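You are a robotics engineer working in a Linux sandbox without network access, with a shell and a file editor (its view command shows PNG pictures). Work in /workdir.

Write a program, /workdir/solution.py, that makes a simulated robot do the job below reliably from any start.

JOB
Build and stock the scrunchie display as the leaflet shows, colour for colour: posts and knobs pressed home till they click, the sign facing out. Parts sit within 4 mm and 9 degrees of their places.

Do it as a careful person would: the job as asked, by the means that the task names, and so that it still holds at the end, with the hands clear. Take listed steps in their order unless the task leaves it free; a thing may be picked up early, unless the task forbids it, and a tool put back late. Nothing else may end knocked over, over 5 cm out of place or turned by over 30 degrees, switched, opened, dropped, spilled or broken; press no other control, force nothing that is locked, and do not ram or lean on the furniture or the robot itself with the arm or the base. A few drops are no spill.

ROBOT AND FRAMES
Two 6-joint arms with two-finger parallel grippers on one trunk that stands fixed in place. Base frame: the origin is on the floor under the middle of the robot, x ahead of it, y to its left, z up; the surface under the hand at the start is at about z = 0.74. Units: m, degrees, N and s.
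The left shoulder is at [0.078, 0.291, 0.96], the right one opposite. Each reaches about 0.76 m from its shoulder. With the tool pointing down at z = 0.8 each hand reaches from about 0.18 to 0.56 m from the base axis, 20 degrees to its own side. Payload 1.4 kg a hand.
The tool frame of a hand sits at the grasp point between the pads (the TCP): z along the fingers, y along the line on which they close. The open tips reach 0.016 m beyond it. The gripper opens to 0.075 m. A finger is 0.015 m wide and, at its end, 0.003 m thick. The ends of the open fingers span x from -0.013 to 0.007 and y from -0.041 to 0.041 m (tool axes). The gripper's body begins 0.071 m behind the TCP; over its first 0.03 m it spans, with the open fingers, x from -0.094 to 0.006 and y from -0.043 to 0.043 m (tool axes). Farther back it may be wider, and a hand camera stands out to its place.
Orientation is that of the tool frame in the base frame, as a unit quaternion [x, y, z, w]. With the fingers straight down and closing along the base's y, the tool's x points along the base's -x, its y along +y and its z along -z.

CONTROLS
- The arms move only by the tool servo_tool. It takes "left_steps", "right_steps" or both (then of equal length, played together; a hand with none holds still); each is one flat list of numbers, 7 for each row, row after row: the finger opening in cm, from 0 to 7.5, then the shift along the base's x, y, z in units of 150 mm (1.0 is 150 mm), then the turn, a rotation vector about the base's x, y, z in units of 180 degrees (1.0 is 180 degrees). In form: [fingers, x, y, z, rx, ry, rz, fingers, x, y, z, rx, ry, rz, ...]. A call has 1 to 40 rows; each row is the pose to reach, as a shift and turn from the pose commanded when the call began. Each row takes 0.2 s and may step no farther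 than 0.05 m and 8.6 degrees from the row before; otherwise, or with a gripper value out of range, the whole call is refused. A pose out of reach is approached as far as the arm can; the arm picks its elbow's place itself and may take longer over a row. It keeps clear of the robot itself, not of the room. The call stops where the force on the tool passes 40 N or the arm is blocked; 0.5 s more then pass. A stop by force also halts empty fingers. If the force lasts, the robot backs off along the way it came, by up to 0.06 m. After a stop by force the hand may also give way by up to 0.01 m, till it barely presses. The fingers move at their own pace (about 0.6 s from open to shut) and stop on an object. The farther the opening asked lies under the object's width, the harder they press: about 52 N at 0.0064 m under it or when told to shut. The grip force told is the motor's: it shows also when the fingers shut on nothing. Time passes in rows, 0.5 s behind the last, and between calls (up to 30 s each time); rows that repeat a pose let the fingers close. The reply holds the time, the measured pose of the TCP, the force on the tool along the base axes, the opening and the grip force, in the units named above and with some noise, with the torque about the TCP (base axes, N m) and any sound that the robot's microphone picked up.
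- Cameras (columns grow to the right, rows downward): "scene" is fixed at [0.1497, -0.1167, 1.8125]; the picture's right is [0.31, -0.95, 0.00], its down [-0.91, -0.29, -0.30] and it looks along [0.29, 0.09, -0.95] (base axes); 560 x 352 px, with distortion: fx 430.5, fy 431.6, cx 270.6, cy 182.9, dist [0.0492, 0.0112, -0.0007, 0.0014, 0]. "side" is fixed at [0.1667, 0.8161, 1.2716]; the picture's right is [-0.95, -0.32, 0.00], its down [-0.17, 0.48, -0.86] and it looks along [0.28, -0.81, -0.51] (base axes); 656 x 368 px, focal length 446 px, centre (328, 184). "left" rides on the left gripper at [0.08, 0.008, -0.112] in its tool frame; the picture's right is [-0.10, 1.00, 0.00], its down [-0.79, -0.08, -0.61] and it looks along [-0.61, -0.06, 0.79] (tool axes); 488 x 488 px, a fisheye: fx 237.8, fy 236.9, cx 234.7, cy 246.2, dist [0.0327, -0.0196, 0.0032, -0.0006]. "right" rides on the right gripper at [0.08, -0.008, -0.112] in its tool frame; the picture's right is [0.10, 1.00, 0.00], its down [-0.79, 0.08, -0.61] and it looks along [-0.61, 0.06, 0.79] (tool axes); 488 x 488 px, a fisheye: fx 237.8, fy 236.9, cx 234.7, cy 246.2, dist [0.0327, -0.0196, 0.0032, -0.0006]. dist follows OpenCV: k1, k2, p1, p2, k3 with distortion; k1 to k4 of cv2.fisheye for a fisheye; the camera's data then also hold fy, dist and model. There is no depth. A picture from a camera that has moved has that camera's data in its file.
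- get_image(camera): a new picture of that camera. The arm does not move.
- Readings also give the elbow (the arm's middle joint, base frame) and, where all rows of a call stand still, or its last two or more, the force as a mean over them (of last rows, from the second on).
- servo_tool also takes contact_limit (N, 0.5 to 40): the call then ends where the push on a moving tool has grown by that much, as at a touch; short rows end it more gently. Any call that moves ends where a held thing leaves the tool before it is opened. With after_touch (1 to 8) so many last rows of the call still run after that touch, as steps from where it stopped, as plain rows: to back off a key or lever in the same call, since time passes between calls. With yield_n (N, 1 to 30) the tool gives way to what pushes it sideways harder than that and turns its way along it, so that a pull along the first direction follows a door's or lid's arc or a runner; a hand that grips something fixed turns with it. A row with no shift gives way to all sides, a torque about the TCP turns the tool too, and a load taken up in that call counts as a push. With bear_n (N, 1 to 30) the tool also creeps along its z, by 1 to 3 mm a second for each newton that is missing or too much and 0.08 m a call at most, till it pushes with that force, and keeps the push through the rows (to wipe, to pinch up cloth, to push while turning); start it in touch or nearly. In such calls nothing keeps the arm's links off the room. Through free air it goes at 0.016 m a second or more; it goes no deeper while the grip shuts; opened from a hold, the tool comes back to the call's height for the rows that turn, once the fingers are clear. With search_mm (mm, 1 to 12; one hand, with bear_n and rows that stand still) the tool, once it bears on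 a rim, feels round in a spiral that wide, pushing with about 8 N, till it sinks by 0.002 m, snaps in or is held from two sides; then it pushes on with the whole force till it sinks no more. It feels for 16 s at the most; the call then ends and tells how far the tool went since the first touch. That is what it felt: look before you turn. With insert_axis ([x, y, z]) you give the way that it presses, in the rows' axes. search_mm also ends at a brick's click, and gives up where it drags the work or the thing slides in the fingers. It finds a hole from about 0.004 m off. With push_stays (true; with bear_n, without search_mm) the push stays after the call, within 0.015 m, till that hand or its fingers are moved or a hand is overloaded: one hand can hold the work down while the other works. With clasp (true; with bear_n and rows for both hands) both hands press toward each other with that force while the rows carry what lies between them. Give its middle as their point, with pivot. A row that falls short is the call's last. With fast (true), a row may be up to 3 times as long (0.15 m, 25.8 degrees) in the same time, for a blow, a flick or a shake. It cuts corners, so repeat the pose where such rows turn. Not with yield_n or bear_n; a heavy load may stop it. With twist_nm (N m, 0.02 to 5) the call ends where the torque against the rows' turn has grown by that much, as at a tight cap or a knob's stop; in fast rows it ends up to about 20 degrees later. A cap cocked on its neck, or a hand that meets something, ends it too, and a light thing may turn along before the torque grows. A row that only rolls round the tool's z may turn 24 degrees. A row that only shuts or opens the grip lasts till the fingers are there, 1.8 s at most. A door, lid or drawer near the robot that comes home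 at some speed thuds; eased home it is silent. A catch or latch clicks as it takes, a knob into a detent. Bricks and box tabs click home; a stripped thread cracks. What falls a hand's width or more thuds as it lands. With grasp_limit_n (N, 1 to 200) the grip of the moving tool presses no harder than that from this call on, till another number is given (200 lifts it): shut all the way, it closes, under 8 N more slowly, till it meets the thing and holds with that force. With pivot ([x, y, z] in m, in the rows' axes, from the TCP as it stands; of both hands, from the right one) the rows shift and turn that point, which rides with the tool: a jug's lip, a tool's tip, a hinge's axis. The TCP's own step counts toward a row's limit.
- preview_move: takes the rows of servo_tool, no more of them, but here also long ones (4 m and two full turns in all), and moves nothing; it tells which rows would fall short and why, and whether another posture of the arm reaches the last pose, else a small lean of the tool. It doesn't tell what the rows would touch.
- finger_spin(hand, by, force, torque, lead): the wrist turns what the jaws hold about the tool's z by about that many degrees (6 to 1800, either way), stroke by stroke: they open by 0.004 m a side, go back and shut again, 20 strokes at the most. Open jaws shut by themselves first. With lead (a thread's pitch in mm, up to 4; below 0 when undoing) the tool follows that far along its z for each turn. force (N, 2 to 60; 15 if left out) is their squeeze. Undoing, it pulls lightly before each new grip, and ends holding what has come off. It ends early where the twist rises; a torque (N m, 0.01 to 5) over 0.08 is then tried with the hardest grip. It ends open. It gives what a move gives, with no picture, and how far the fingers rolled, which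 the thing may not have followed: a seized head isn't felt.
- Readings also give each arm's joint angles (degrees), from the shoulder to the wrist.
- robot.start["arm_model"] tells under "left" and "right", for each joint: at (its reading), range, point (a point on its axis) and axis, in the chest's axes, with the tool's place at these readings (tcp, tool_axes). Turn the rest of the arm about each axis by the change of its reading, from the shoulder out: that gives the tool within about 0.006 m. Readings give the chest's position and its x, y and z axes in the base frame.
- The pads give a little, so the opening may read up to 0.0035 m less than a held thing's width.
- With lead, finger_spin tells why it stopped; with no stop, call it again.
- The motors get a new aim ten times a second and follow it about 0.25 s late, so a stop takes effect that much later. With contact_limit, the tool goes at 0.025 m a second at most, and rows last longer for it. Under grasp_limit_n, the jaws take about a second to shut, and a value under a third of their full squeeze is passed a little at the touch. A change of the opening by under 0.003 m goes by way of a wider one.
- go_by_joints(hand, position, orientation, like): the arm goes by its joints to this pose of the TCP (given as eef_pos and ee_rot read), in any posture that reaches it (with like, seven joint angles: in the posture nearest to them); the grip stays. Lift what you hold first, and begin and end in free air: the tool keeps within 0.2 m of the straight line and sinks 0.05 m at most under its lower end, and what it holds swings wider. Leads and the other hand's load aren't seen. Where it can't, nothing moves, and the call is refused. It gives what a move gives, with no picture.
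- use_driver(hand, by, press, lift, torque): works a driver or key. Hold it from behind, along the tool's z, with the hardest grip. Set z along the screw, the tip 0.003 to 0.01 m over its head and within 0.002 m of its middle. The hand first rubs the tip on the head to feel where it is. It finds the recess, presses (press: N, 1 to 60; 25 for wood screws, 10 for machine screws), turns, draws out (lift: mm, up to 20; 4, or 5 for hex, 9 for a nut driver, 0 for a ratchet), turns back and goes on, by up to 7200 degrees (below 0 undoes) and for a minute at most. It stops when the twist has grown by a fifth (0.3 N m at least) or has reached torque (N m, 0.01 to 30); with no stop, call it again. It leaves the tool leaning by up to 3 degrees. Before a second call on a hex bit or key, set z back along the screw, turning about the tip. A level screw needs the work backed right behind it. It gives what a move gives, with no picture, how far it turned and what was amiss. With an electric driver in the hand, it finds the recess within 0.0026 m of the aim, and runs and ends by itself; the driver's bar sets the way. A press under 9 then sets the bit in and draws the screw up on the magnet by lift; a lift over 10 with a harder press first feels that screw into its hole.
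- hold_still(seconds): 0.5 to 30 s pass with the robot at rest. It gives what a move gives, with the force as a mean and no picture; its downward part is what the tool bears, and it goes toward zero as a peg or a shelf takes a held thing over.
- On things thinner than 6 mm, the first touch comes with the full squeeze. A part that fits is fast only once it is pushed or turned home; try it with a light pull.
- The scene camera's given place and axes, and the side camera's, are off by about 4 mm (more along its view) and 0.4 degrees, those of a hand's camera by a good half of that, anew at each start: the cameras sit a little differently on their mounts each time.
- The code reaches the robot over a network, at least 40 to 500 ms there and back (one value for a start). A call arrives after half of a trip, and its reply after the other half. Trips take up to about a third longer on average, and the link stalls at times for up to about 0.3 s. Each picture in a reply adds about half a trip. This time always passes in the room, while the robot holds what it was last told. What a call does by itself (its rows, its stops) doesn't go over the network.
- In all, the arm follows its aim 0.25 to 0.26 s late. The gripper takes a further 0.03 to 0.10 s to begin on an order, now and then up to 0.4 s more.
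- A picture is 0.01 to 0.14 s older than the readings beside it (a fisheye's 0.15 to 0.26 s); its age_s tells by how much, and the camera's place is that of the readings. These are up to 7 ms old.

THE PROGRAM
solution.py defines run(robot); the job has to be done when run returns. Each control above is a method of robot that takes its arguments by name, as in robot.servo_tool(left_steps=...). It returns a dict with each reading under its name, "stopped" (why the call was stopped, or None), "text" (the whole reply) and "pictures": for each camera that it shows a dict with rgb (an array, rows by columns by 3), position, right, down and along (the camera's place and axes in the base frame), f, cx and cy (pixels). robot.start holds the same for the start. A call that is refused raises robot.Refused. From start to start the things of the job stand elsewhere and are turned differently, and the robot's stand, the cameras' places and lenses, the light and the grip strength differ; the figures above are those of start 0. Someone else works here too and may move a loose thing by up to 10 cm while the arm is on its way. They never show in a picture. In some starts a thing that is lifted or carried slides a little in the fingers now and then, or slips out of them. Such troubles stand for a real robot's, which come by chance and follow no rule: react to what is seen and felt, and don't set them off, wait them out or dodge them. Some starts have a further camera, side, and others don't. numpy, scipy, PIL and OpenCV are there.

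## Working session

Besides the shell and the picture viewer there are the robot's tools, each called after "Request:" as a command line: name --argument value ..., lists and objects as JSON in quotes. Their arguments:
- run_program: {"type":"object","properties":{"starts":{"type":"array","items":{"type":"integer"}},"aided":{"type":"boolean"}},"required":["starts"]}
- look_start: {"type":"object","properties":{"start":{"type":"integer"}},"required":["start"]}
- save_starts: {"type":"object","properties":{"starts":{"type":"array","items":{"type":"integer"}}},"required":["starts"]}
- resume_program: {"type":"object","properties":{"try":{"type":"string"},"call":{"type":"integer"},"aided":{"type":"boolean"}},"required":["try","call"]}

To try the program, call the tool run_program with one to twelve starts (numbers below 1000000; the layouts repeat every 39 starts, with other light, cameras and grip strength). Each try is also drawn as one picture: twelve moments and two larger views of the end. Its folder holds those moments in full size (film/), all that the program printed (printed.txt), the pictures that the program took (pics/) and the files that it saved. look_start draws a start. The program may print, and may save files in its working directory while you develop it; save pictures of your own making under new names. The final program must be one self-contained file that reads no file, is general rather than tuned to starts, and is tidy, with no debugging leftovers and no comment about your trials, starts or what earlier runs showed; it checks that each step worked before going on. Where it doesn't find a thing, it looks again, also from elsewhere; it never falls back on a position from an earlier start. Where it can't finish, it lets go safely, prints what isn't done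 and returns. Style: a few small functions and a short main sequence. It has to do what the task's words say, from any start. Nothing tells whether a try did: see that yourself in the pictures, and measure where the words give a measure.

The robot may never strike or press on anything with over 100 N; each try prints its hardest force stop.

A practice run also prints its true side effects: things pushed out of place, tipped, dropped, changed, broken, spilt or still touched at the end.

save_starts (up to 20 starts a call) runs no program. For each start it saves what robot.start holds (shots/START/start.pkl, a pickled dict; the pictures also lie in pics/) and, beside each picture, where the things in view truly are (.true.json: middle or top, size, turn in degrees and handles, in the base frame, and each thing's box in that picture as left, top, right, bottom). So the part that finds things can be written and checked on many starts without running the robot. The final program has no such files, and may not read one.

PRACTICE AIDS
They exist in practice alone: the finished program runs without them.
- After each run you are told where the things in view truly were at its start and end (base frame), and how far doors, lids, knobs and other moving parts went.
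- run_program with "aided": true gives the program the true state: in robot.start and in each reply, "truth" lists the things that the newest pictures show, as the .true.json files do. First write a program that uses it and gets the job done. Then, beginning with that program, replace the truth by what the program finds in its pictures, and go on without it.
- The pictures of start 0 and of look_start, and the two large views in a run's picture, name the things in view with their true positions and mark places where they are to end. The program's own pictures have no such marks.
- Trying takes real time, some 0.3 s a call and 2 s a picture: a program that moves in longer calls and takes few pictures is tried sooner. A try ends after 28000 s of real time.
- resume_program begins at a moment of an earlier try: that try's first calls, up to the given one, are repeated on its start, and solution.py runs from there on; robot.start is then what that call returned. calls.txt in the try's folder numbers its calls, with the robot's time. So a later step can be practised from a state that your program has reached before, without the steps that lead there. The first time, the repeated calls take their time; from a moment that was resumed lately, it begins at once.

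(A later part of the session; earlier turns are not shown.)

Request:
run_program --starts '[247,252,255,260,264,266]'

```text
start 247: the program ran to its end; ended at 880 s after 509 calls; force stops 0; side effects: none; picture: runs/051_start247/film.png
truly, at the start (base frame, m): display plinth middle [0.422, 0.13, 0.766], turned -90.0 degrees; pink sample scrunchie middle [0.555, 0.433, 0.762], turned 176.0 degrees; green sample scrunchie middle [0.344, -0.201, 0.762], turned 55.0 degrees; green sample scrunchie middle [0.423, 0.372, 0.762], turned -45.0 degrees; cream sample scrunchie middle [0.31, 0.029, 0.762], turned 39.0 degrees; pink sample scrunchie middle [0.331, 0.356, 0.762], turned -129.0 degrees; gold sample scrunchie middle [0.407, -0.279, 0.75], turned 2.0 degrees; gold sample scrunchie middle [0.28, 0.136, 0.762], turned 96.0 degrees; green sample scrunchie middle [0.497, -0.212, 0.762], turned -142.0 degrees; cream sample scrunchie middle [0.273, 0.252, 0.762], turned -68.0 degrees; name sign middle [0.567, 0.005, 0.778], turned -90.0 degrees; short post middle [0.567, 0.17, 0.79], turned -90.0 degrees; post knob middle [0.31, -0.275, 0.752], turned 151.0 degrees; tall post middle [0.567, 0.11, 0.81], turned -90.0 degrees; post knob middle [0.343, -0.097, 0.764], turned -58.0 degrees; medium post middle [0.567, 0.23, 0.8], turned -90.0 degrees
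truly, at the end (base frame, m): display plinth middle [0.422, 0.13, 0.766], turned -90.0 degrees; pink sample scrunchie middle [0.438, 0.131, 0.829], turned 150.0 degrees; green sample scrunchie middle [0.439, 0.21, 0.809], turned 93.0 degrees; green sample scrunchie middle [0.439, 0.13, 0.79], turned -85.0 degrees; cream sample scrunchie middle [0.439, 0.13, 0.809], turned 59.0 degrees; pink sample scrunchie middle [0.438, 0.21, 0.79], turned -141.0 degrees; gold sample scrunchie middle [0.437, 0.129, 0.848], turned 15.0 degrees; gold sample scrunchie middle [0.439, 0.05, 0.79], turned 116.0 degrees; green sample scrunchie middle [0.437, 0.049, 0.809], turned -105.0 degrees; cream sample scrunchie middle [0.438, 0.05, 0.829], turned -29.0 degrees; name sign middle [0.385, 0.131, 0.792], turned -90.0 degrees; short post middle [0.438, 0.21, 0.798], turned -89.0 degrees; post knob middle [0.438, 0.13, 0.877], turned -178.0 degrees; tall post middle [0.438, 0.13, 0.818], turned -100.0 degrees; post knob middle [0.438, 0.21, 0.837], turned -7.0 degrees; medium post middle [0.438, 0.05, 0.808], turned -110.0 degrees

start 252: the program ran to its end; ended at 885 s after 500 calls; force stops 0; side effects: none; picture: runs/051_start252/film.png
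truly, at the start (base frame, m): display plinth middle [0.421, -0.014, 0.766], turned 85.0 degrees; pink sample scrunchie middle [0.242, 0.309, 0.762], turned -157.0 degrees; green sample scrunchie middle [0.463, -0.201, 0.762], turned 116.0 degrees; green sample scrunchie middle [0.257, 0.11, 0.762], turned -178.0 degrees; cream sample scrunchie middle [0.275, -0.377, 0.762], turned -137.0 degrees; pink sample scrunchie middle [0.362, 0.384, 0.75], turned 59.0 degrees; gold sample scrunchie middle [0.228, -0.245, 0.762], turned -144.0 degrees; gold sample scrunchie middle [0.357, 0.282, 0.762], turned -86.0 degrees; green sample scrunchie middle [0.409, -0.36, 0.762], turned 19.0 degrees; cream sample scrunchie middle [0.333, 0.213, 0.762], turned 179.0 degrees; name sign middle [0.517, -0.145, 0.778], turned -90.0 degrees; short post middle [0.517, 0.02, 0.79], turned -90.0 degrees; post knob middle [0.25, -0.008, 0.764], turned -47.0 degrees; tall post middle [0.517, -0.04, 0.81], turned -90.0 degrees; post knob middle [0.239, -0.09, 0.764], turned -12.0 degrees; medium post middle [0.517, 0.08, 0.8], turned -90.0 degrees
truly, at the end (base frame, m): display plinth middle [0.421, -0.014, 0.766], turned 85.0 degrees; pink sample scrunchie middle [0.405, -0.012, 0.829], turned 59.0 degrees; green sample scrunchie middle [0.411, 0.067, 0.809], turned 152.0 degrees; green sample scrunchie middle [0.406, -0.012, 0.79], turned -162.0 degrees; cream sample scrunchie middle [0.404, -0.012, 0.809], turned -30.0 degrees; pink sample scrunchie middle [0.398, -0.094, 0.79], turned -45.0 degrees; gold sample scrunchie middle [0.228, -0.245, 0.762], turned -144.0 degrees; gold sample scrunchie middle [0.413, 0.068, 0.79], turned -130.0 degrees; green sample scrunchie middle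 [0.399, -0.093, 0.809], turned 105.0 degrees; cream sample scrunchie middle [0.486, 0.25, 0.762], turned -178.0 degrees; name sign middle [0.517, -0.145, 0.778], turned -90.0 degrees; short post middle [0.398, -0.093, 0.798], turned -132.0 degrees; post knob middle [0.25, -0.008, 0.764], turned -47.0 degrees; tall post middle [0.405, -0.013, 0.818], turned -93.0 degrees; post knob middle [0.239, -0.09, 0.764], turned -12.0 degrees; medium post middle [0.412, 0.067, 0.808], turned -95.0 degrees
Setback: the plinth is not where it was
Setback: the plinth is not where it was
Setback: the plinth is not where it was
Setback: the plinth is not where it was
Setback: the plinth is not where it was
Setback: the plinth is not where it was
Not done: cream ring for the medium post
Not done: gold ring for the tall post
Not done: knob for the short post
Not done: knob for the tall post
Not done: knob for the medium post
Not done: sign

start 255: the program ran to its end; ended at 1030 s after 559 calls; force stops 0; side effects: none; picture: runs/051_start255/film.png
truly, at the start (base frame, m): display plinth middle [0.303, 0.117, 0.766], turned -70.0 degrees; pink sample scrunchie middle [0.5, 0.366, 0.762], turned -63.0 degrees; green sample scrunchie middle [0.458, 0.074, 0.762], turned 122.0 degrees; green sample scrunchie middle [0.241, 0.529, 0.75], turned -69.0 degrees; cream sample scrunchie middle [0.501, -0.107, 0.762], turned -84.0 degrees; pink sample scrunchie middle [0.393, 0.417, 0.762], turned -118.0 degrees; gold sample scrunchie middle [0.264, -0.236, 0.76], turned 4.0 degrees; gold sample scrunchie middle [0.38, 0.518, 0.75], turned 38.0 degrees; green sample scrunchie middle [0.415, -0.27, 0.75], turned -4.0 degrees; cream sample scrunchie middle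 [0.367, 0.323, 0.762], turned -43.0 degrees; name sign middle [0.517, 0.005, 0.778], turned -90.0 degrees; short post middle [0.517, 0.17, 0.79], turned -90.0 degrees; post knob middle [0.472, 0.169, 0.764], turned -63.0 degrees; tall post middle [0.517, 0.11, 0.81], turned -90.0 degrees; post knob middle [0.564, -0.145, 0.764], turned -158.0 degrees; medium post middle [0.517, 0.23, 0.8], turned -90.0 degrees
truly, at the end (base frame, m): display plinth middle [0.303, 0.117, 0.766], turned -70.0 degrees; pink sample scrunchie middle [0.291, 0.199, 0.79], turned -132.0 degrees; green sample scrunchie middle [0.319, 0.123, 0.79], turned 39.0 degrees; green sample scrunchie middle [0.29, 0.197, 0.809], turned 162.0 degrees; cream sample scrunchie middle [0.347, 0.047, 0.829], turned -33.0 degrees; pink sample scrunchie middle [0.317, 0.122, 0.829], turned -160.0 degrees; gold sample scrunchie middle [0.318, 0.123, 0.848], turned 153.0 degrees; gold sample scrunchie middle [0.346, 0.046, 0.79], turned -93.0 degrees; green sample scrunchie middle [0.346, 0.047, 0.809], turned 145.0 degrees; cream sample scrunchie middle [0.319, 0.123, 0.809], turned -82.0 degrees; name sign middle [0.269, 0.103, 0.792], turned -70.0 degrees; short post middle [0.291, 0.198, 0.798], turned -39.0 degrees; post knob middle [0.345, 0.047, 0.857], turned -123.0 degrees; tall post middle [0.318, 0.122, 0.818], turned -110.0 degrees; post knob middle [0.318, 0.122, 0.877], turned -139.0 degrees; medium post middle [0.345, 0.047, 0.808], turned -120.0 degrees
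Setback: things have moved about the ring

start 260: the program ran to its end; ended at 928 s after 539 calls; force stops 0; side effects: none; picture: runs/051_start260/film.png
truly, at the start (base frame, m): display plinth middle [0.341, -0.041, 0.766], turned -132.0 degrees; pink sample scrunchie middle [0.356, 0.294, 0.762], turned -180.0 degrees; green sample scrunchie middle [0.447, -0.23, 0.762], turned -43.0 degrees; green sample scrunchie middle [0.504, 0.202, 0.762], turned 138.0 degrees; cream sample scrunchie middle [0.278, -0.402, 0.756], turned 149.0 degrees; pink sample scrunchie middle [0.234, 0.174, 0.762], turned 51.0 degrees; gold sample scrunchie middle [0.293, -0.278, 0.762], turned 162.0 degrees; gold sample scrunchie middle [0.348, 0.39, 0.75], turned 98.0 degrees; green sample scrunchie middle [0.534, -0.357, 0.762], turned 97.0 degrees; cream sample scrunchie middle [0.506, 0.368, 0.75], turned 145.0 degrees; name sign middle [0.517, -0.145, 0.778], turned -90.0 degrees; short post middle [0.517, 0.02, 0.79], turned -90.0 degrees; post knob middle [0.385, -0.375, 0.764], turned -45.0 degrees; tall post middle [0.517, -0.04, 0.81], turned -90.0 degrees; post knob middle [0.367, -0.216, 0.764], turned 94.0 degrees; medium post middle [0.517, 0.08, 0.8], turned -90.0 degrees
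truly, at the end (base frame, m): display plinth middle [0.341, -0.041, 0.766], turned -132.0 degrees; pink sample scrunchie middle [0.407, 0.008, 0.79], turned 138.0 degrees; green sample scrunchie middle [0.299, -0.111, 0.809], turned -5.0 degrees; green sample scrunchie middle [0.353, -0.053, 0.79], turned 95.0 degrees; cream sample scrunchie middle [0.352, -0.053, 0.809], turned -114.0 degrees; pink sample scrunchie middle [0.352, -0.052, 0.829], turned 0.0 degrees; gold sample scrunchie middle [0.354, -0.052, 0.848], turned 148.0 degrees; gold sample scrunchie middle [0.299, -0.112, 0.79], turned -23.0 degrees; green sample scrunchie middle [0.408, 0.007, 0.809], turned 145.0 degrees; cream sample scrunchie middle [0.298, -0.111, 0.829], turned -7.0 degrees; name sign middle [0.314, -0.016, 0.792], turned -133.0 degrees; short post middle [0.407, 0.007, 0.798], turned -120.0 degrees; post knob middle [0.353, -0.052, 0.877], turned 32.0 degrees; tall post middle [0.353, -0.052, 0.818], turned -101.0 degrees; post knob middle [0.407, 0.007, 0.837], turned 124.0 degrees; medium post middle [0.299, -0.111, 0.808], turned -121.0 degrees

start 264: the program ran to its end; ended at 971 s after 531 calls; force stops 0; side effects: none; picture: runs/051_start264/film.png
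truly, at the start (base frame, m): display plinth middle [0.472, 0.03, 0.766], turned -90.0 degrees; pink sample scrunchie middle [0.356, 0.074, 0.762], turned -144.0 degrees; green sample scrunchie middle [0.638, -0.246, 0.762], turned 147.0 degrees; green sample scrunchie middle [0.497, 0.305, 0.762], turned 100.0 degrees; cream sample scrunchie middle [0.343, -0.28, 0.762], turned 107.0 degrees; pink sample scrunchie middle [0.385, 0.418, 0.75], turned 166.0 degrees; gold sample scrunchie middle [0.447, -0.372, 0.75], turned -6.0 degrees; gold sample scrunchie middle [0.563, 0.212, 0.762], turned 0.0 degrees; green sample scrunchie middle [0.331, -0.091, 0.762], turned -112.0 degrees; cream sample scrunchie middle [0.466, 0.387, 0.762], turned -63.0 degrees; name sign middle [0.617, -0.095, 0.778], turned -90.0 degrees; short post middle [0.617, 0.07, 0.79], turned -90.0 degrees; post knob middle [0.341, -0.355, 0.752], turned 91.0 degrees; tall post middle [0.617, 0.01, 0.81], turned -90.0 degrees; post knob middle [0.636, -0.316, 0.764], turned 49.0 degrees; medium post middle [0.617, 0.13, 0.8], turned -90.0 degrees
truly, at the end (base frame, m): display plinth middle [0.472, 0.03, 0.766], turned -90.0 degrees; pink sample scrunchie middle [0.487, 0.03, 0.829], turned -153.0 degrees; green sample scrunchie middle [0.489, -0.051, 0.809], turned 166.0 degrees; green sample scrunchie middle [0.488, 0.11, 0.809], turned 91.0 degrees; cream sample scrunchie middle [0.489, -0.049, 0.829], turned 137.0 degrees; pink sample scrunchie middle [0.489, 0.11, 0.79], turned 72.0 degrees; gold sample scrunchie middle [0.489, 0.03, 0.848], turned 105.0 degrees; gold sample scrunchie middle [0.487, -0.05, 0.79], turned -10.0 degrees; green sample scrunchie middle [0.488, 0.03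, 0.79], turned -71.0 degrees; cream sample scrunchie middle [0.489, 0.031, 0.809], turned -144.0 degrees; name sign middle [0.435, 0.029, 0.792], turned -90.0 degrees; short post middle [0.488, 0.11, 0.798], turned -108.0 degrees; post knob middle [0.488, -0.05, 0.857], turned -160.0 degrees; tall post middle [0.488, 0.03, 0.818], turned -100.0 degrees; post knob middle [0.488, 0.03, 0.877], turned 79.0 degrees; medium post middle [0.488, -0.05, 0.808], turned -101.0 degrees

start 266: the program ran to its end; ended at 1024 s after 563 calls; force stops 0; side effects: none; picture: runs/051_start266/film.png
truly, at the start (base frame, m): display plinth middle [0.317, -0.044, 0.766], turned 93.0 degrees; pink sample scrunchie middle [0.312, 0.285, 0.762], turned -36.0 degrees; green sample scrunchie middle [0.462, -0.245, 0.762], turned 89.0 degrees; green sample scrunchie middle [0.523, 0.12, 0.762], turned -98.0 degrees; cream sample scrunchie middle [0.224, -0.256, 0.762], turned -116.0 degrees; pink sample scrunchie middle [0.399, 0.176, 0.762], turned 135.0 degrees; gold sample scrunchie middle [0.397, -0.348, 0.762], turned -49.0 degrees; gold sample scrunchie middle [0.261, 0.131, 0.762], turned -22.0 degrees; green sample scrunchie middle [0.431, -0.443, 0.757], turned 175.0 degrees; cream sample scrunchie middle [0.553, 0.238, 0.762], turned -156.0 degrees; name sign middle [0.517, -0.195, 0.778], turned -90.0 degrees; short post middle [0.517, -0.03, 0.79], turned -90.0 degrees; post knob middle [0.533, -0.308, 0.764], turned -84.0 degrees; tall post middle [0.517, -0.09, 0.81], turned -90.0 degrees; post knob middle [0.224, -0.184, 0.764], turned -48.0 degrees; medium post middle [0.517, 0.03, 0.8], turned -90.0 degrees
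truly, at the end (base frame, m): display plinth middle [0.317, -0.044, 0.766], turned 93.0 degrees; pink sample scrunchie middle [0.301, -0.044, 0.829], turned -113.0 degrees; green sample scrunchie middle [0.301, -0.044, 0.79], turned 132.0 degrees; green sample scrunchie middle [0.304, -0.124, 0.809], turned -145.0 degrees; cream sample scrunchie middle [0.297, 0.034, 0.829], turned 47.0 degrees; pink sample scrunchie middle [0.306, -0.124, 0.79], turned 120.0 degrees; gold sample scrunchie middle [0.296, 0.035, 0.79], turned 15.0 degrees; gold sample scrunchie middle [0.301, -0.046, 0.848], turned -60.0 degrees; green sample scrunchie middle [0.296, 0.034, 0.809], turned -20.0 degrees; cream sample scrunchie middle [0.3, -0.045, 0.809], turned 178.0 degrees; name sign middle [0.354, -0.041, 0.792], turned 93.0 degrees; short post middle [0.305, -0.125, 0.798], turned -128.0 degrees; post knob middle [0.301, -0.045, 0.877], turned -11.0 degrees; tall post middle [0.301, -0.045, 0.818], turned -68.0 degrees; post knob middle [0.297, 0.035, 0.857], turned 84.0 degrees; medium post middle [0.297, 0.035, 0.808], turned -78.0 degrees
```

```bash
cd /workdir; export OMP_NUM_THREADS=1; cat dev/ends.py; python dev/ends.py 051_start247 051_start255 051_start260 051_start264 051_start266; cat runs/051_start252/printed.txt; tail -80 runs/051_start252/calls.txt | cut -c1-160; ls runs/051_start252/pics | tail -30
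```

```text
# end pictures (scene crop about the plinth + last hand pictures) of runs
import sys; sys.path.insert(0,'/workdir/dev')
from geo import *
ims=[]
for r in sys.argv[1:]:
    F=[f for f in sorted(glob.glob(f'/workdir/runs/{r}/pics/*.png')) if 'scene' not in f]
    im=cv2.resize(cv2.imread(F[-1])[40:360,84:404,::-1],(420,420),interpolation=cv2.INTER_CUBIC)[::-1,::-1].copy()
    cv2.putText(im,r,(5,20),0,0.6,(255,0,0),2); ims.append(im)
save('a',grid(ims,min(4,len(ims))))
Setback: the plinth is not where it was
Setback: the plinth is not where it was
Setback: the plinth is not where it was
Setback: the plinth is not where it was
Setback: the plinth is not where it was
Setback: the plinth is not where it was
Not done: cream ring for the medium post
Not done: gold ring for the tall post
Not done: knob for the short post
Not done: knob for the tall post
Not done: knob for the medium post
Not done: sign
421 743.5 s servo_tool
422 746.5 s servo_tool
423 748.8 s servo_tool
424 750.0 s hold_still
425 750.1 s get_image
426 753.9 s servo_tool
427 755.0 s hold_still
428 755.1 s get_image
429 756.8 s servo_tool
430 758.2 s servo_tool
431 761.9 s servo_tool
432 765.6 s servo_tool
433 766.8 s hold_still
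434 766.9 s get_image
435 774.9 s servo_tool
436 776.0 s hold_still
437 776.2 s get_image
438 779.7 s servo_tool
439 780.6 s servo_tool
440 781.9 s servo_tool
441 783.5 s servo_tool
442 784.7 s hold_still
443 784.9 s get_image
444 789.3 s servo_tool
445 790.5 s hold_still
446 790.6 s get_image
447 792.6 s servo_tool
448 793.7 s hold_still
449 793.9 s get_image
450 796.6 s servo_tool
451 797.9 s servo_tool
452 800.2 s servo_tool
453 802.5 s servo_tool
454 803.6 s hold_still
455 803.8 s get_image
456 808.5 s servo_tool
457 809.7 s hold_still
458 809.9 s get_image
459 811.4 s servo_tool
460 812.9 s servo_tool
461 816.6 s servo_tool
462 820.3 s servo_tool
463 821.5 s hold_still
464 821.6 s get_image
465 829.2 s servo_tool
466 830.3 s hold_still
467 830.5 s get_image
468 834.0 s servo_tool
469 835.0 s servo_tool
470 836.5 s servo_tool
471 838.2 s servo_tool
472 839.3 s hold_still
473 839.5 s get_image
474 843.2 s servo_tool
475 844.4 s hold_still
476 844.5 s get_image
477 846.4 s servo_tool
478 847.5 s hold_still
479 847.7 s get_image
480 850.4 s servo_tool
481 851.7 s servo_tool
482 853.0 s servo_tool
483 854.3 s servo_tool
484 856.8 s servo_tool
485 859.1 s servo_tool
486 860.2 s hold_still
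487 860.4 s get_image
488 864.6 s servo_tool
489 865.7 s hold_still
490 865.9 s get_image
491 869.9 s servo_tool
492 871.0 s hold_still
493 871.2 s get_image
494 874.7 s servo_tool
495 875.6 s servo_tool
496 876.9 s servo_tool
497 878.6 s servo_tool
498 879.8 s hold_still
499 879.9 s get_image
500 885.4 s servo_tool
486_left.json
486_left.png
492_left.json
492_left.png
495_left.json
495_left.png
498_left.json
498_left.png
504_left.json
504_left.png
508_left.json
508_left.png
514_scene.json
514_scene.png
517_left.json
517_left.png
523_left.json
523_left.png
526_left.json
526_left.png
529_left.json
529_left.png
537_left.json
537_left.png
541_left.json
541_left.png
544_left.json
544_left.png
550_left.json
550_left.png
```

View /workdir/runs/051_start252/film.png

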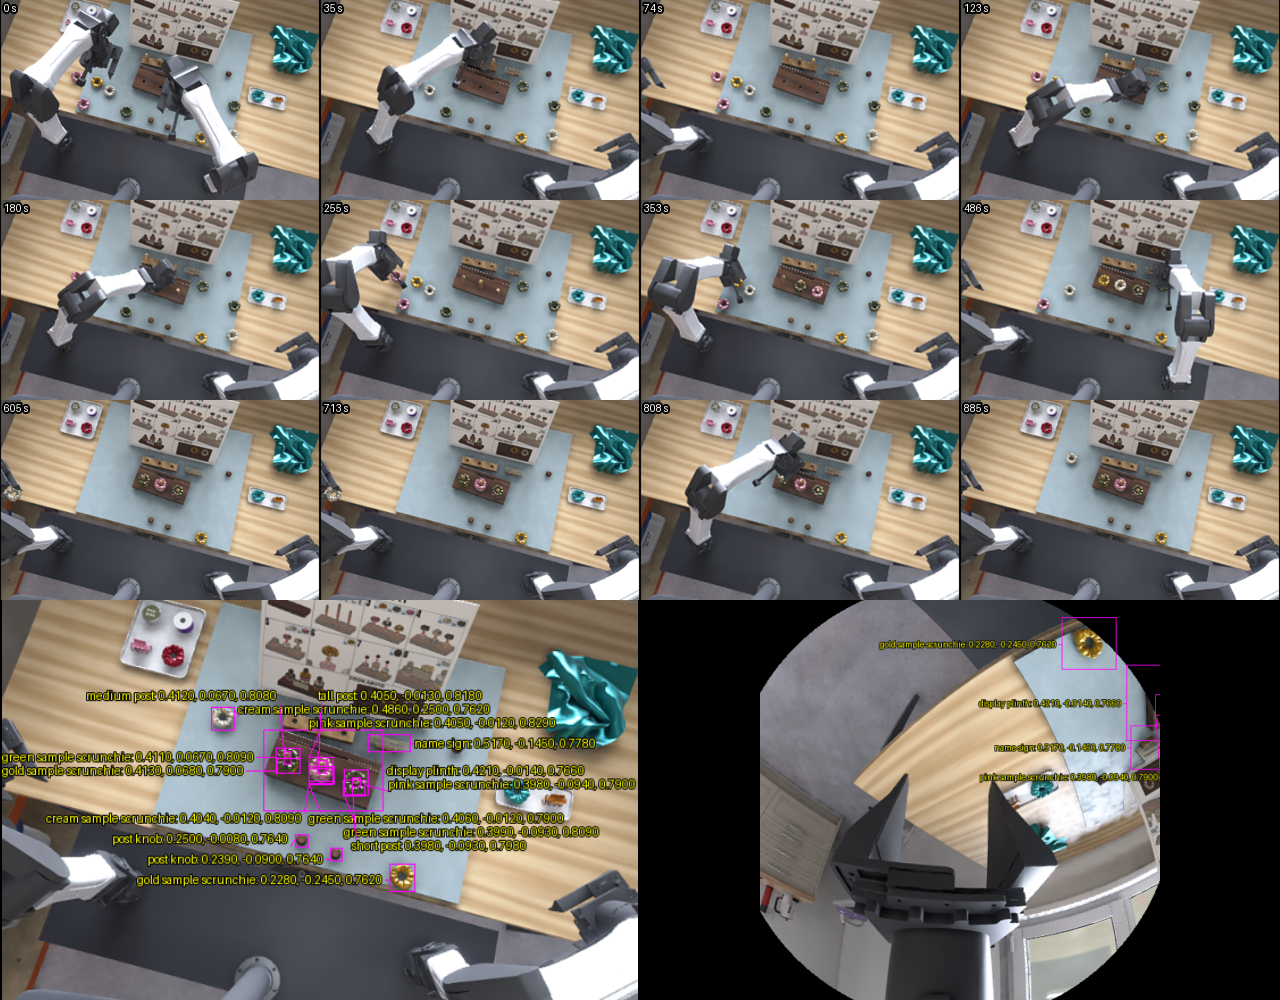

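View /workdir/tmp/a.png

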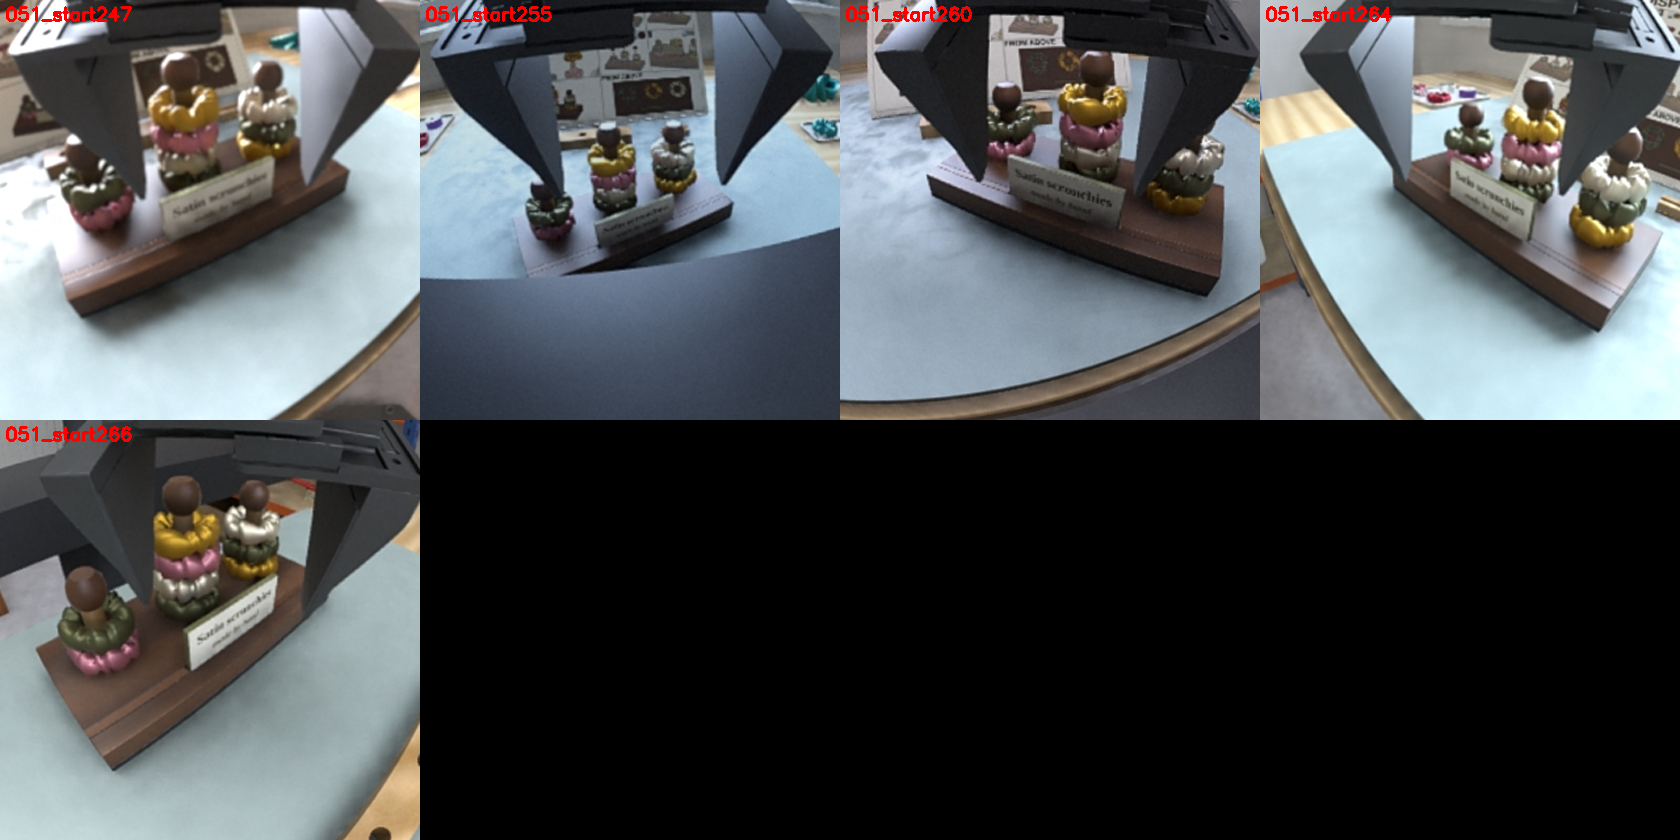

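```bash
cd /workdir; ls src dev; grep -n "not where it was" -r src; wc -l src/*
```

```text
dev:
__pycache__
bare.py
basic.py
bench.py
bench2.py
build.py
crop.py
crop2.py
dbg.py
e70.py
e71.py
e72.py
e73.py
e74.py
e75.py
e76.py
e77.py
e78.py
e79.py
e80.py
e81.py
e82.py
ed.py
edge0.py
ends.py
full.py
geo.py
harness.py
kin.py
leaf.py
lib.py
ov.py
pics.py
probe.py
probe2.py
probe3.py
replay.py
signfake.py
signonly.py
sync1.py
sync2.py
t1.py
t10.py
t11.py
t12.py
t13.py
t14.py
t2.py
t20.py
t21.py
t22.py
t23.py
t24.py
t25.py
t26.py
t27.py
t28.py
t29.py
t3.py
t30.py
t31.py
t32.py
t4.py
t40.py
t41.py
t42.py
t43.py
t44.py
t45.py
t46.py
t47.py
t48.py
t49.py
t5.py
t50.py
t51.py
t52.py
t53.py
t54.py
t55.py
t56.py
t57.py
t58.py
t59.py
t6.py
t60.py
t61.py
t62.py
t63.py
t64.py
t65.py
t66.py
t67.py
t68.py
t69.py
t7.py
t70.py
t71.py
t72.py
t73.py
t74.py
t75.py
t76.py
t77.py
t8.py
t80.py
t81.py
t82.py
t83.py
t84.py
t85.py
t86.py
t87.py
t9.py
t90.py
t91.py
t92.py
tr.sh
tv.sh

src:
a_geom.py
b_vision.py
c_world.py
d1_plan.py
d2_find.py
e1_move.py
e2_watch.py
f_job.py
src/f_job.py:102:        raise Setback(f"the {part.kind} is not where it was")
src/f_job.py:315:        raise Setback("the plinth is not where it was")
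  180 src/a_geom.py
  181 src/b_vision.py
  265 src/c_world.py
  216 src/d1_plan.py
  152 src/d2_find.py
  159 src/e1_move.py
  220 src/e2_watch.py
  377 src/f_job.py
 1750 total
```

```bash
cd /workdir; cat src/f_job.py
```

```text
# ---------------------------------------------------------------- the job

STACKS = {"short": ("pink", "green"), "tall": ("green", "cream", "pink", "gold"), "medium": ("gold", "green", "cream")}


def steps():
    """The leaflet's steps in order: the kind of part, its label, the post it belongs to and its seat on the plinth."""
    def on(post, height):
        return pose([HOLE_X[post], HOLE_Y, PLINTH_HALF[2] + height])

    yield from (("post", post, post, on(post, 0)) for post in STACKS)
    yield from (("ring", stack[layer], post, on(post, (2 * layer + 1) * RING_HALF))
                for layer in range(4) for post, stack in STACKS.items() if layer < len(stack))
    yield from (("knob", None, post, on(post, POST_LENGTH[post] - TENON - PEG + KNOB_HALF)) for post in STACKS)
    yield "sign", None, None, pose([0, SLOT_Y, PLINTH_HALF[2] + SIGN_HALF[2] - SIGN_SUNK])


GRIPPED = np.r_[0.0008, 0.0006, 0.0008, np.radians([0.7, 0.7, 0.7])]
STANDING = np.r_[0.004, 0.001, 0.005, np.radians([1, 4, 0.5])]
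SEEN = 0.55
# The passes of a nose that feels for its place (mm): how far short of it each begins, seen from the camera, how far aside,
# and how far the arm goes forward. Much of that way is taken up by the soft wrist.
PASSES = [(4, 0, 20), (2, 0, 28), (0, 0, 24), (2, -1.6, 28), (2, 1.6, 28), (-2, 0, 24), (6, 0, 24), (-0.5, -1.4, 24),
          (-0.5, 1.4, 24), (3, -3, 28), (3, 3, 28), (4.5, -1.2, 26), (4.5, 1.2, 26), (-3, -1.2, 24), (-3, 1.2, 24)]
# Where the sign's corner feels for the slot (mm across it), and how far and how high it is then drawn along the slot.
TAPS = [0, 0, 0.6, 1.2, -0.5, -1, 0.3, 0.9, 1.8, 2.4, -0.4, -1.4, -2, -2.6, 0.4, 1.4, 3.2, -0.2, -1.7, -3.2]
DRAWS = [(11, 3), (18, 6), (24, 4.5)]


def entry(kind, post, seat):
    """How far above its seat a part is just clear of what it goes into or over."""
    if kind == "ring":
        return PLINTH_HALF[2] + POST_LENGTH[post] - TENON + RING_HALF - seat[2, 3]
    return {"post": TENON, "knob": PEG, "sign": SIGN_SUNK}[kind]


def grips(arm, part):
    """Whether the fingers are as far apart as the part is wide."""
    return abs(arm.opening - WIDTH[part.kind]) < 0.003 + 0.07 * WIDTH[part.kind]


def still_held(world, arm):
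    """A part that is gone from the fingers has to be found anew."""
    if world.load(arm) and not grips(arm, world.load(arm)):
        world.remove(world.load(arm))
    return world.load(arm) is not None


def look_at_load(world, arm):
    """Makes sure that the part is still held, and sees how it lies in the fingers. That it has slid down in them,
    or a ring has swung, is believed where this explains the picture clearly better."""
    if not still_held(world, arm):
        raise Setback("the part has slipped out of the fingers")
    picture, part, belief, fits = look(world, arm), world.load(arm), world.belief, []
    slid = np.vstack([np.diag(GRIPPED), np.r_[0.005 * arm.tool()[2, :3], 0, 0, 0],
                      np.r_[0, 0, 0, 0.09 * Y * (part.kind == "ring")]])
    before = belief.mean, belief.covariance
    for sd, doubt in ((GRIPPED / 2, 0), (slid, 0.06)):
        belief.mean, belief.covariance = (array.copy() for array in before)
        belief.loosen(part, sd)
        world.match(arm.name, picture, [part])
        fits.append((part.support - doubt, belief.mean, belief.covariance))
    part.support, belief.mean, belief.covariance = max(fits, key=lambda fit: fit[0])


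def look_at_sign(world, arm, sd):
    """Looks at the face of the standing sign, which may be off by sd in its own axes."""
    sign = world.one("sign")
    world.belief.loosen(sign, np.diag(sd) @ np.kron(np.eye(2), world.own_pose(sign)[:3, :3].T))
    look_from(world, arm, face_view(world, arm, sign), sign)


def take(world, move):
    """Looks closely at a part, grips it and lifts it."""
    part, arm = move.thing, move.arm

    def aim(height):
        return shifted(world.where(part) @ move.turn @ move.hold, height * Z)

    make_room(world, arm)
    if part.kind == "sign":
        look_at_sign(world, arm, np.r_[0.008, np.zeros(5)])
    planned, arm.grip = world.where(part), OPENING[part.kind]
    world.grasps_tried.append(aim(0))
    blind = behind_stand(part.corners(planned), aim(0.022) @ arm.mount).mean() > 0.4
    travel(world, arm, vantage(world, arm, planned[:3, 3], 0.85) if blind else aim(HOVER))
    world.belief.loosen(part, spread(0.001 if part.parent else 0.003))
    picture = look(world, arm, part)
    notice(world, arm.name, picture, part if part.support > SEEN else None, centre=planned[:2, 3], half=(0.14, 0.14))
    if part not in world.things or apart(world.where(part), planned) > 0.015 or \
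            gaps(world, arm, arm.joints_for(aim(0)[None])[0], OPENING[part.kind]).min() < -0.004:
        raise Setback(f"things have moved about the {part.kind}")
    if blind:
        travel(world, arm, aim(HOVER))
    glide(world, arm, aim(0.022))
    look(world, arm, *[part] * (not blind))
    if part.support < SEEN - 0.1:
        if part in loose_parts(world):
            world.remove(part)
        raise Setback(f"the {part.kind} is not where it was")
    glide(world, arm, aim(0.018), aim(0), step=0.005)
    arrive(world, arm, aim(0))
    set_grip(world, arm, 0, grasp_limit_n=SQUEEZE[part.kind])
    if not grips(arm, part):
        raise Setback(f"the fingers have missed the {part.kind}")
    frame = inverse(arm.tool()) @ world.where(part) @ move.turn
    frame[1, 3] = 0
    world.put(part, frame, GRIPPED, arm)
    glide(world, arm, shifted(arm.tool(), 0.035 * Z), step=0.007)
    if part.kind == "sign":
        set_grip(world, arm, 0, grasp_limit_n=45)
    look_at_load(world, arm)


def bring(world, arm, goal, rise):
    """Carries the held part to just over rise above its goal (a function).
    Returns a function that gives the tool's pose for each height of the part, and the height at which to let go."""
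    part = world.load(arm)
    tools, costs = put_options(world, arm, part, goal(), rise + 0.02, inverse(world.own_pose(part))[None])
    if not np.isfinite(costs.min()):
        raise Setback(f"the hand cannot get the {part.kind} to its place")
    spin = inverse(goal()) @ tools[costs.argmin(), 0] @ world.own_pose(part)

    def aim(height):
        return shifted(goal() @ pose(rotation=spin[:3, :3]) @ inverse(world.own_pose(part)), height * Z)

    travel(world, arm, aim(rise + 0.022))
    look_at_load(world, arm)
    return aim, spin[2, 3]


def thread(world, arm, aim, rise, release):
    """Lowers a ring over its post. One that has missed the post is pushed out of its pose in the fingers."""
    glide(world, arm, aim(rise + 0.006), step=0.008)
    look_at_load(world, arm)
    arrive(world, arm, aim(rise + 0.004), 0.002)
    glide(world, arm, aim(release + 0.002), step=0.006)
    arrive(world, arm, aim(release + 0.001), tries=1)
    look_at_load(world, arm)
    if world.load(arm).support < 0.45:
        raise Setback("the ring has missed its post")


def push_in(world, arm, aim, rise):
    """Sets the nose of a post or knob down just short of its place, feels forward till it sinks in and presses it till
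    it clicks. Pressing on the rim would turn the part in the fingers."""
    part, ready, rim, misses, world.clicked = world.load(arm), rise + 0.005, rise, 0, False
    target = forward(arm.side, arm.joints_for(aim(ready))[0])[0]

    def nose(tool):
        return tool @ world.own_pose(part) @ pose(-NOSE[part.kind] * Z)

    def left_to_go():
        return (nose(arm.tool()) - nose(aim(0)))[:3, 3]

    for _ in PASSES:
        short, aside, stroke = np.array(PASSES[misses]) / 1000
        for tries in range(3):
            come_down(world, arm, target, 0.01)
            if tries == 0:
                look_at_load(world, arm)
            away = unit((nose(arm.tool()) - arm.camera())[:3, 3] * [1, 1, 0])
            miss = twist_between(shifted(nose(aim(ready)), aside * np.cross(Z, away) - short * away), nose(arm.tool()))
            if np.linalg.norm(miss * [1, 1, 0.2, 0.02, 0.02, 0]) < 0.0008:
                break
            target = nudged(nose(target), -0.7 * miss) @ inverse(nose(pose()))
        feel_forward(world, arm, target, nose(pose())[:3, 3], stroke * away)
        if world.clicked:
            return relax(world, arm)
        rim = max(rim, left_to_go()[2])
        for force in (17, 28):
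            if left_to_go()[2] > rim - 0.0043 or np.linalg.norm(left_to_go()[:2]) > 0.008:
                misses += 1
                break
            bear_down(world, arm, left_to_go()[2], force)
            if world.clicked:
                return
    raise Setback(f"the {part.kind} does not go in")


def touch_down(world, arm, tool):
    """Stands the held part on the surface that it should meet at this tool pose, and so learns how far it sticks out."""
    part = world.load(arm)
    glide(world, arm, shifted(tool, 0.006 * Z), shifted(tool, -(0.011 if part.kind == "sign" else 0.002) * Z), step=0.004)
    relax(world, arm)
    if part.kind == "sign":
        part.frame = shifted(part.frame, ((tool - arm.tool())[2, 3] - 0.001) * tool[2, :3])


def slot_in(world, arm, aim, rise):
    """Feels for the slot with a corner of the tipped sign, draws that corner to the slot's end and lowers the rest.
    Where the slot is not found, the sign is stood in front of it, to be gripped anew."""
    sign = world.load(arm)
    corner = low_corner(inverse(world.own_pose(sign))[None])[0]

    def tool(along, across, height, tip):
        own = world.own_pose(sign) @ corner
        return aim(0) @ own @ pose([along, across, height], turn(Y, tip)) @ inverse(own)

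    def corner_place():
        return (inverse(aim(0) @ world.own_pose(sign) @ corner) @ world.where(sign) @ corner)[:3, 3]

    def lower(across):
        for pull, height in np.array(DRAWS) / 1000:
            glide(world, arm, tool(-0.006, across, height, SIGN_TIP), tool(pull, across, height, SIGN_TIP),
                  tool(pull - 0.002, across, 0, 0), tool(0.002, across, -0.004, 0), step=pull / 5)
            if (world.where(sign) - aim(0) @ world.own_pose(sign))[2, 3] < 0.0023:
                return

    front = -0.01 * corner[1, 1]
    touch_down(world, arm, tool(0, front, rise, 0))
    glide(world, arm, tool(0, front, rise + 0.008, 0), tool(-0.007, 0, rise + 0.006, SIGN_TIP), step=0.008)
    look_at_load(world, arm)
    target = forward(arm.side, arm.joints_for(tool(-0.007, 0, rise - 0.006, SIGN_TIP))[0])[0]
    for next_across in np.array(TAPS) / 1000:
        come_down(world, arm, target, 0.015)
        _, across, height = corner_place()
        if height < rise - 0.0042:
            return lower(across)
        target = shifted(target, 0.8 * (next_across - across) * (world.where(sign) @ corner)[:3, 1] * [1, 1, 0])
    glide(world, arm, tool(0, 0, rise + 0.008, SIGN_TIP))
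    touch_down(world, arm, tool(0, front, rise, 0))


def let_go(world, arm, frame, parent, rise):
    """Opens the fingers, draws the hand back and sees that the part has stayed in its place."""
    part, own, leeway = world.load(arm), inverse(world.where(parent)) @ frame, 0.005 if parent else 0.01
    world.put(part, inverse(world.where(parent)) @ world.where(part), spread(0), parent)
    halted, felt_height = arm.halted, (world.own_pose(part) - own)[2, 3]
    set_grip(world, arm, min(WIDEST, arm.opening + 0.012))
    if halted:
        arm.command = arm.read_tool  # only the freed hand shows where a stop has left the command
    glide(world, arm, shifted(arm.tool(), rise * Z))
    if part.kind == "sign":
        look_at_sign(world, arm, STANDING)
        raised = np.max((part.corners(world.own_pose(part)) - part.corners(own))[:, 2])
        stuck = parent is not None and raised > 0.003 and raised + felt_height > 0.0075
        world.put(part, shifted(world.own_pose(part), (stuck * SIGN_SUNK - raised) * Z), spread(0.001, 0, 0.5), parent)
        if stuck or part.support < 0.4:
            world.put(part, world.where(part), spread(0.001, 0, 0.5))
            raise Setback("the sign is not down in its place")
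        return
    for swing in (None, 30, -30):
        if swing:
            travel(world, arm, vantage(world, arm, frame[:3, 3], 0.91, swing))
        world.put(part, own, spread(leeway / 4, 0.0008, 1, 1), parent)
        look(world, arm, part)
        if part.support > SEEN and apart(world.own_pose(part), own) < leeway:
            return
    world.remove(part)
    raise Setback(f"the {part.kind} has not stayed in its place")


def set_down(world, arm, spot):
    aim, _ = bring(world, arm, lambda: spot, 0.005)
    touch_down(world, arm, aim(0))
    let_go(world, arm, spot, None, 0.04)


def put_aside(world, arm):
    """Sets the held part down on the mat, wherever that is easiest."""
    part = world.load(arm)
    spots = [pose(spot, rotation) for spot in free_spots(world, part, np.array([0.38, 0.15 * arm.side, MAT_Z]))
             for rotation in ways_to_rest(part, pose())]
    hold = inverse(world.own_pose(part))[None]
    part.maybe_lying = part.kind == "knob"
    set_down(world, arm, min(spots, key=lambda spot: put_options(world, arm, part, spot, 0.025, hold)[1].min()))


def search(world, kind, label):
    """The parts of this sort that are still to be fitted; where none is known, the cameras look for one."""
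    pictures = views(world)
    while not (parts := [part for part in world.all(kind, label) if not part.fitted]):
        view = next(pictures, None)
        if not view:
            raise Setback(f"no such {kind} is to be seen")
        notice(world, *view)
    return sorted(parts, key=lambda part: -part.sure)[:still_needed(world, kind, label)]


def fetch(world, kind, label, goal, rise):
    """Gets a part into a hand that can bring it to its goal, by way of stops on the mat where these are needed."""
    for _ in range(8):
        parts = search(world, kind, label)
        for knob in [part for part in parts if part.maybe_lying]:
            look_round(world, knob)
        fallen = [part for part in parts if tip_of(part, world.where(part))]
        if fallen:
            spot = free_spots(world, fallen[0], world.where(fallen[0])[:3, 3] * [0, 0.5, 1] + 0.38 * X)[0]
            move = plan_move(world, fallen[:1], pose(spot), 0.025)
        else:
            move = plan_move(world, parts, goal, rise + 0.02)
        if not np.isfinite(move.cost):
            break
        take(world, move)
        if move.goal is goal:
            return move.arm
        set_down(world, move.arm, move.goal)
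        move.thing.maybe_lying = bool(fallen)
    raise Setback(f"the {kind} is out of reach")


def fit(world, kind, label, post, seat):
    """One step of the leaflet."""
    plinth, rise = world.one("plinth"), entry(kind, post, seat)

    def goal():
        return world.where(plinth) @ seat

    arm = next((arm for arm in world.arms.values() if world.load(arm)), None) or fetch(world, kind, label, goal(), rise)
    aim, release = bring(world, arm, goal, rise)
    if plinth.support < 0.3:
        raise Setback("the plinth is not where it was")
    if kind == "ring":
        thread(world, arm, aim, rise, release)
    else:
        (slot_in if kind == "sign" else push_in)(world, arm, aim, rise)
        world.belief.loosen(plinth, spread(0.0003, 0, 0.1))
    let_go(world, arm, goal(), plinth, max(rise + 0.012 - release, 0.04))


def lift_hands(world):
    for arm in world.arms.values():
        if not parked(arm):
            stay(world, arm, 3)
            if not still_held(world, arm):
                set_grip(world, arm, min(WIDEST, arm.opening + 0.012))
            lift_clear(world, arm)


def recover(world):
    """Lifts the hands clear, looks over the table again and frees the hands of what they can pick up again."""
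    lift_hands(world)
    if world.all("rack"):
        survey(world)
    for arm in world.arms.values():
        if world.load(arm) and world.load(arm).kind != "post":
            put_aside(world, arm)


def attempt(world, action, *arguments):
    """Whether the action worked, at once or after a few setbacks."""
    world.grasps_tried.clear()
    for failures in range(6):
        try:
            if failures:
                recover(world)
            action(world, *arguments)
            return True
        except (Setback, world.robot.Refused) as reason:
            print("Setback:", reason)
    return False


def prepare(world):
    find_fixtures(world)
    get_bearings(world)


def withdraw(world):
    """Leaves on the mat what is still held, and takes both hands out of the way."""
    for arm in world.arms.values():
        if world.load(arm):
            put_aside(world, arm)
        park(world, arm)


def run(robot):
    world, undone = World(robot), list(steps())
    if attempt(world, prepare):
        while undone and attempt(world, fit, *undone[0]):
            undone.pop(0)
    attempt(world, withdraw)
    for kind, label, post, _ in undone:
        print("Not done:", *filter(None, (label, kind)), *(["for the", post, "post"] if kind in ("ring", "knob") else []))
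```

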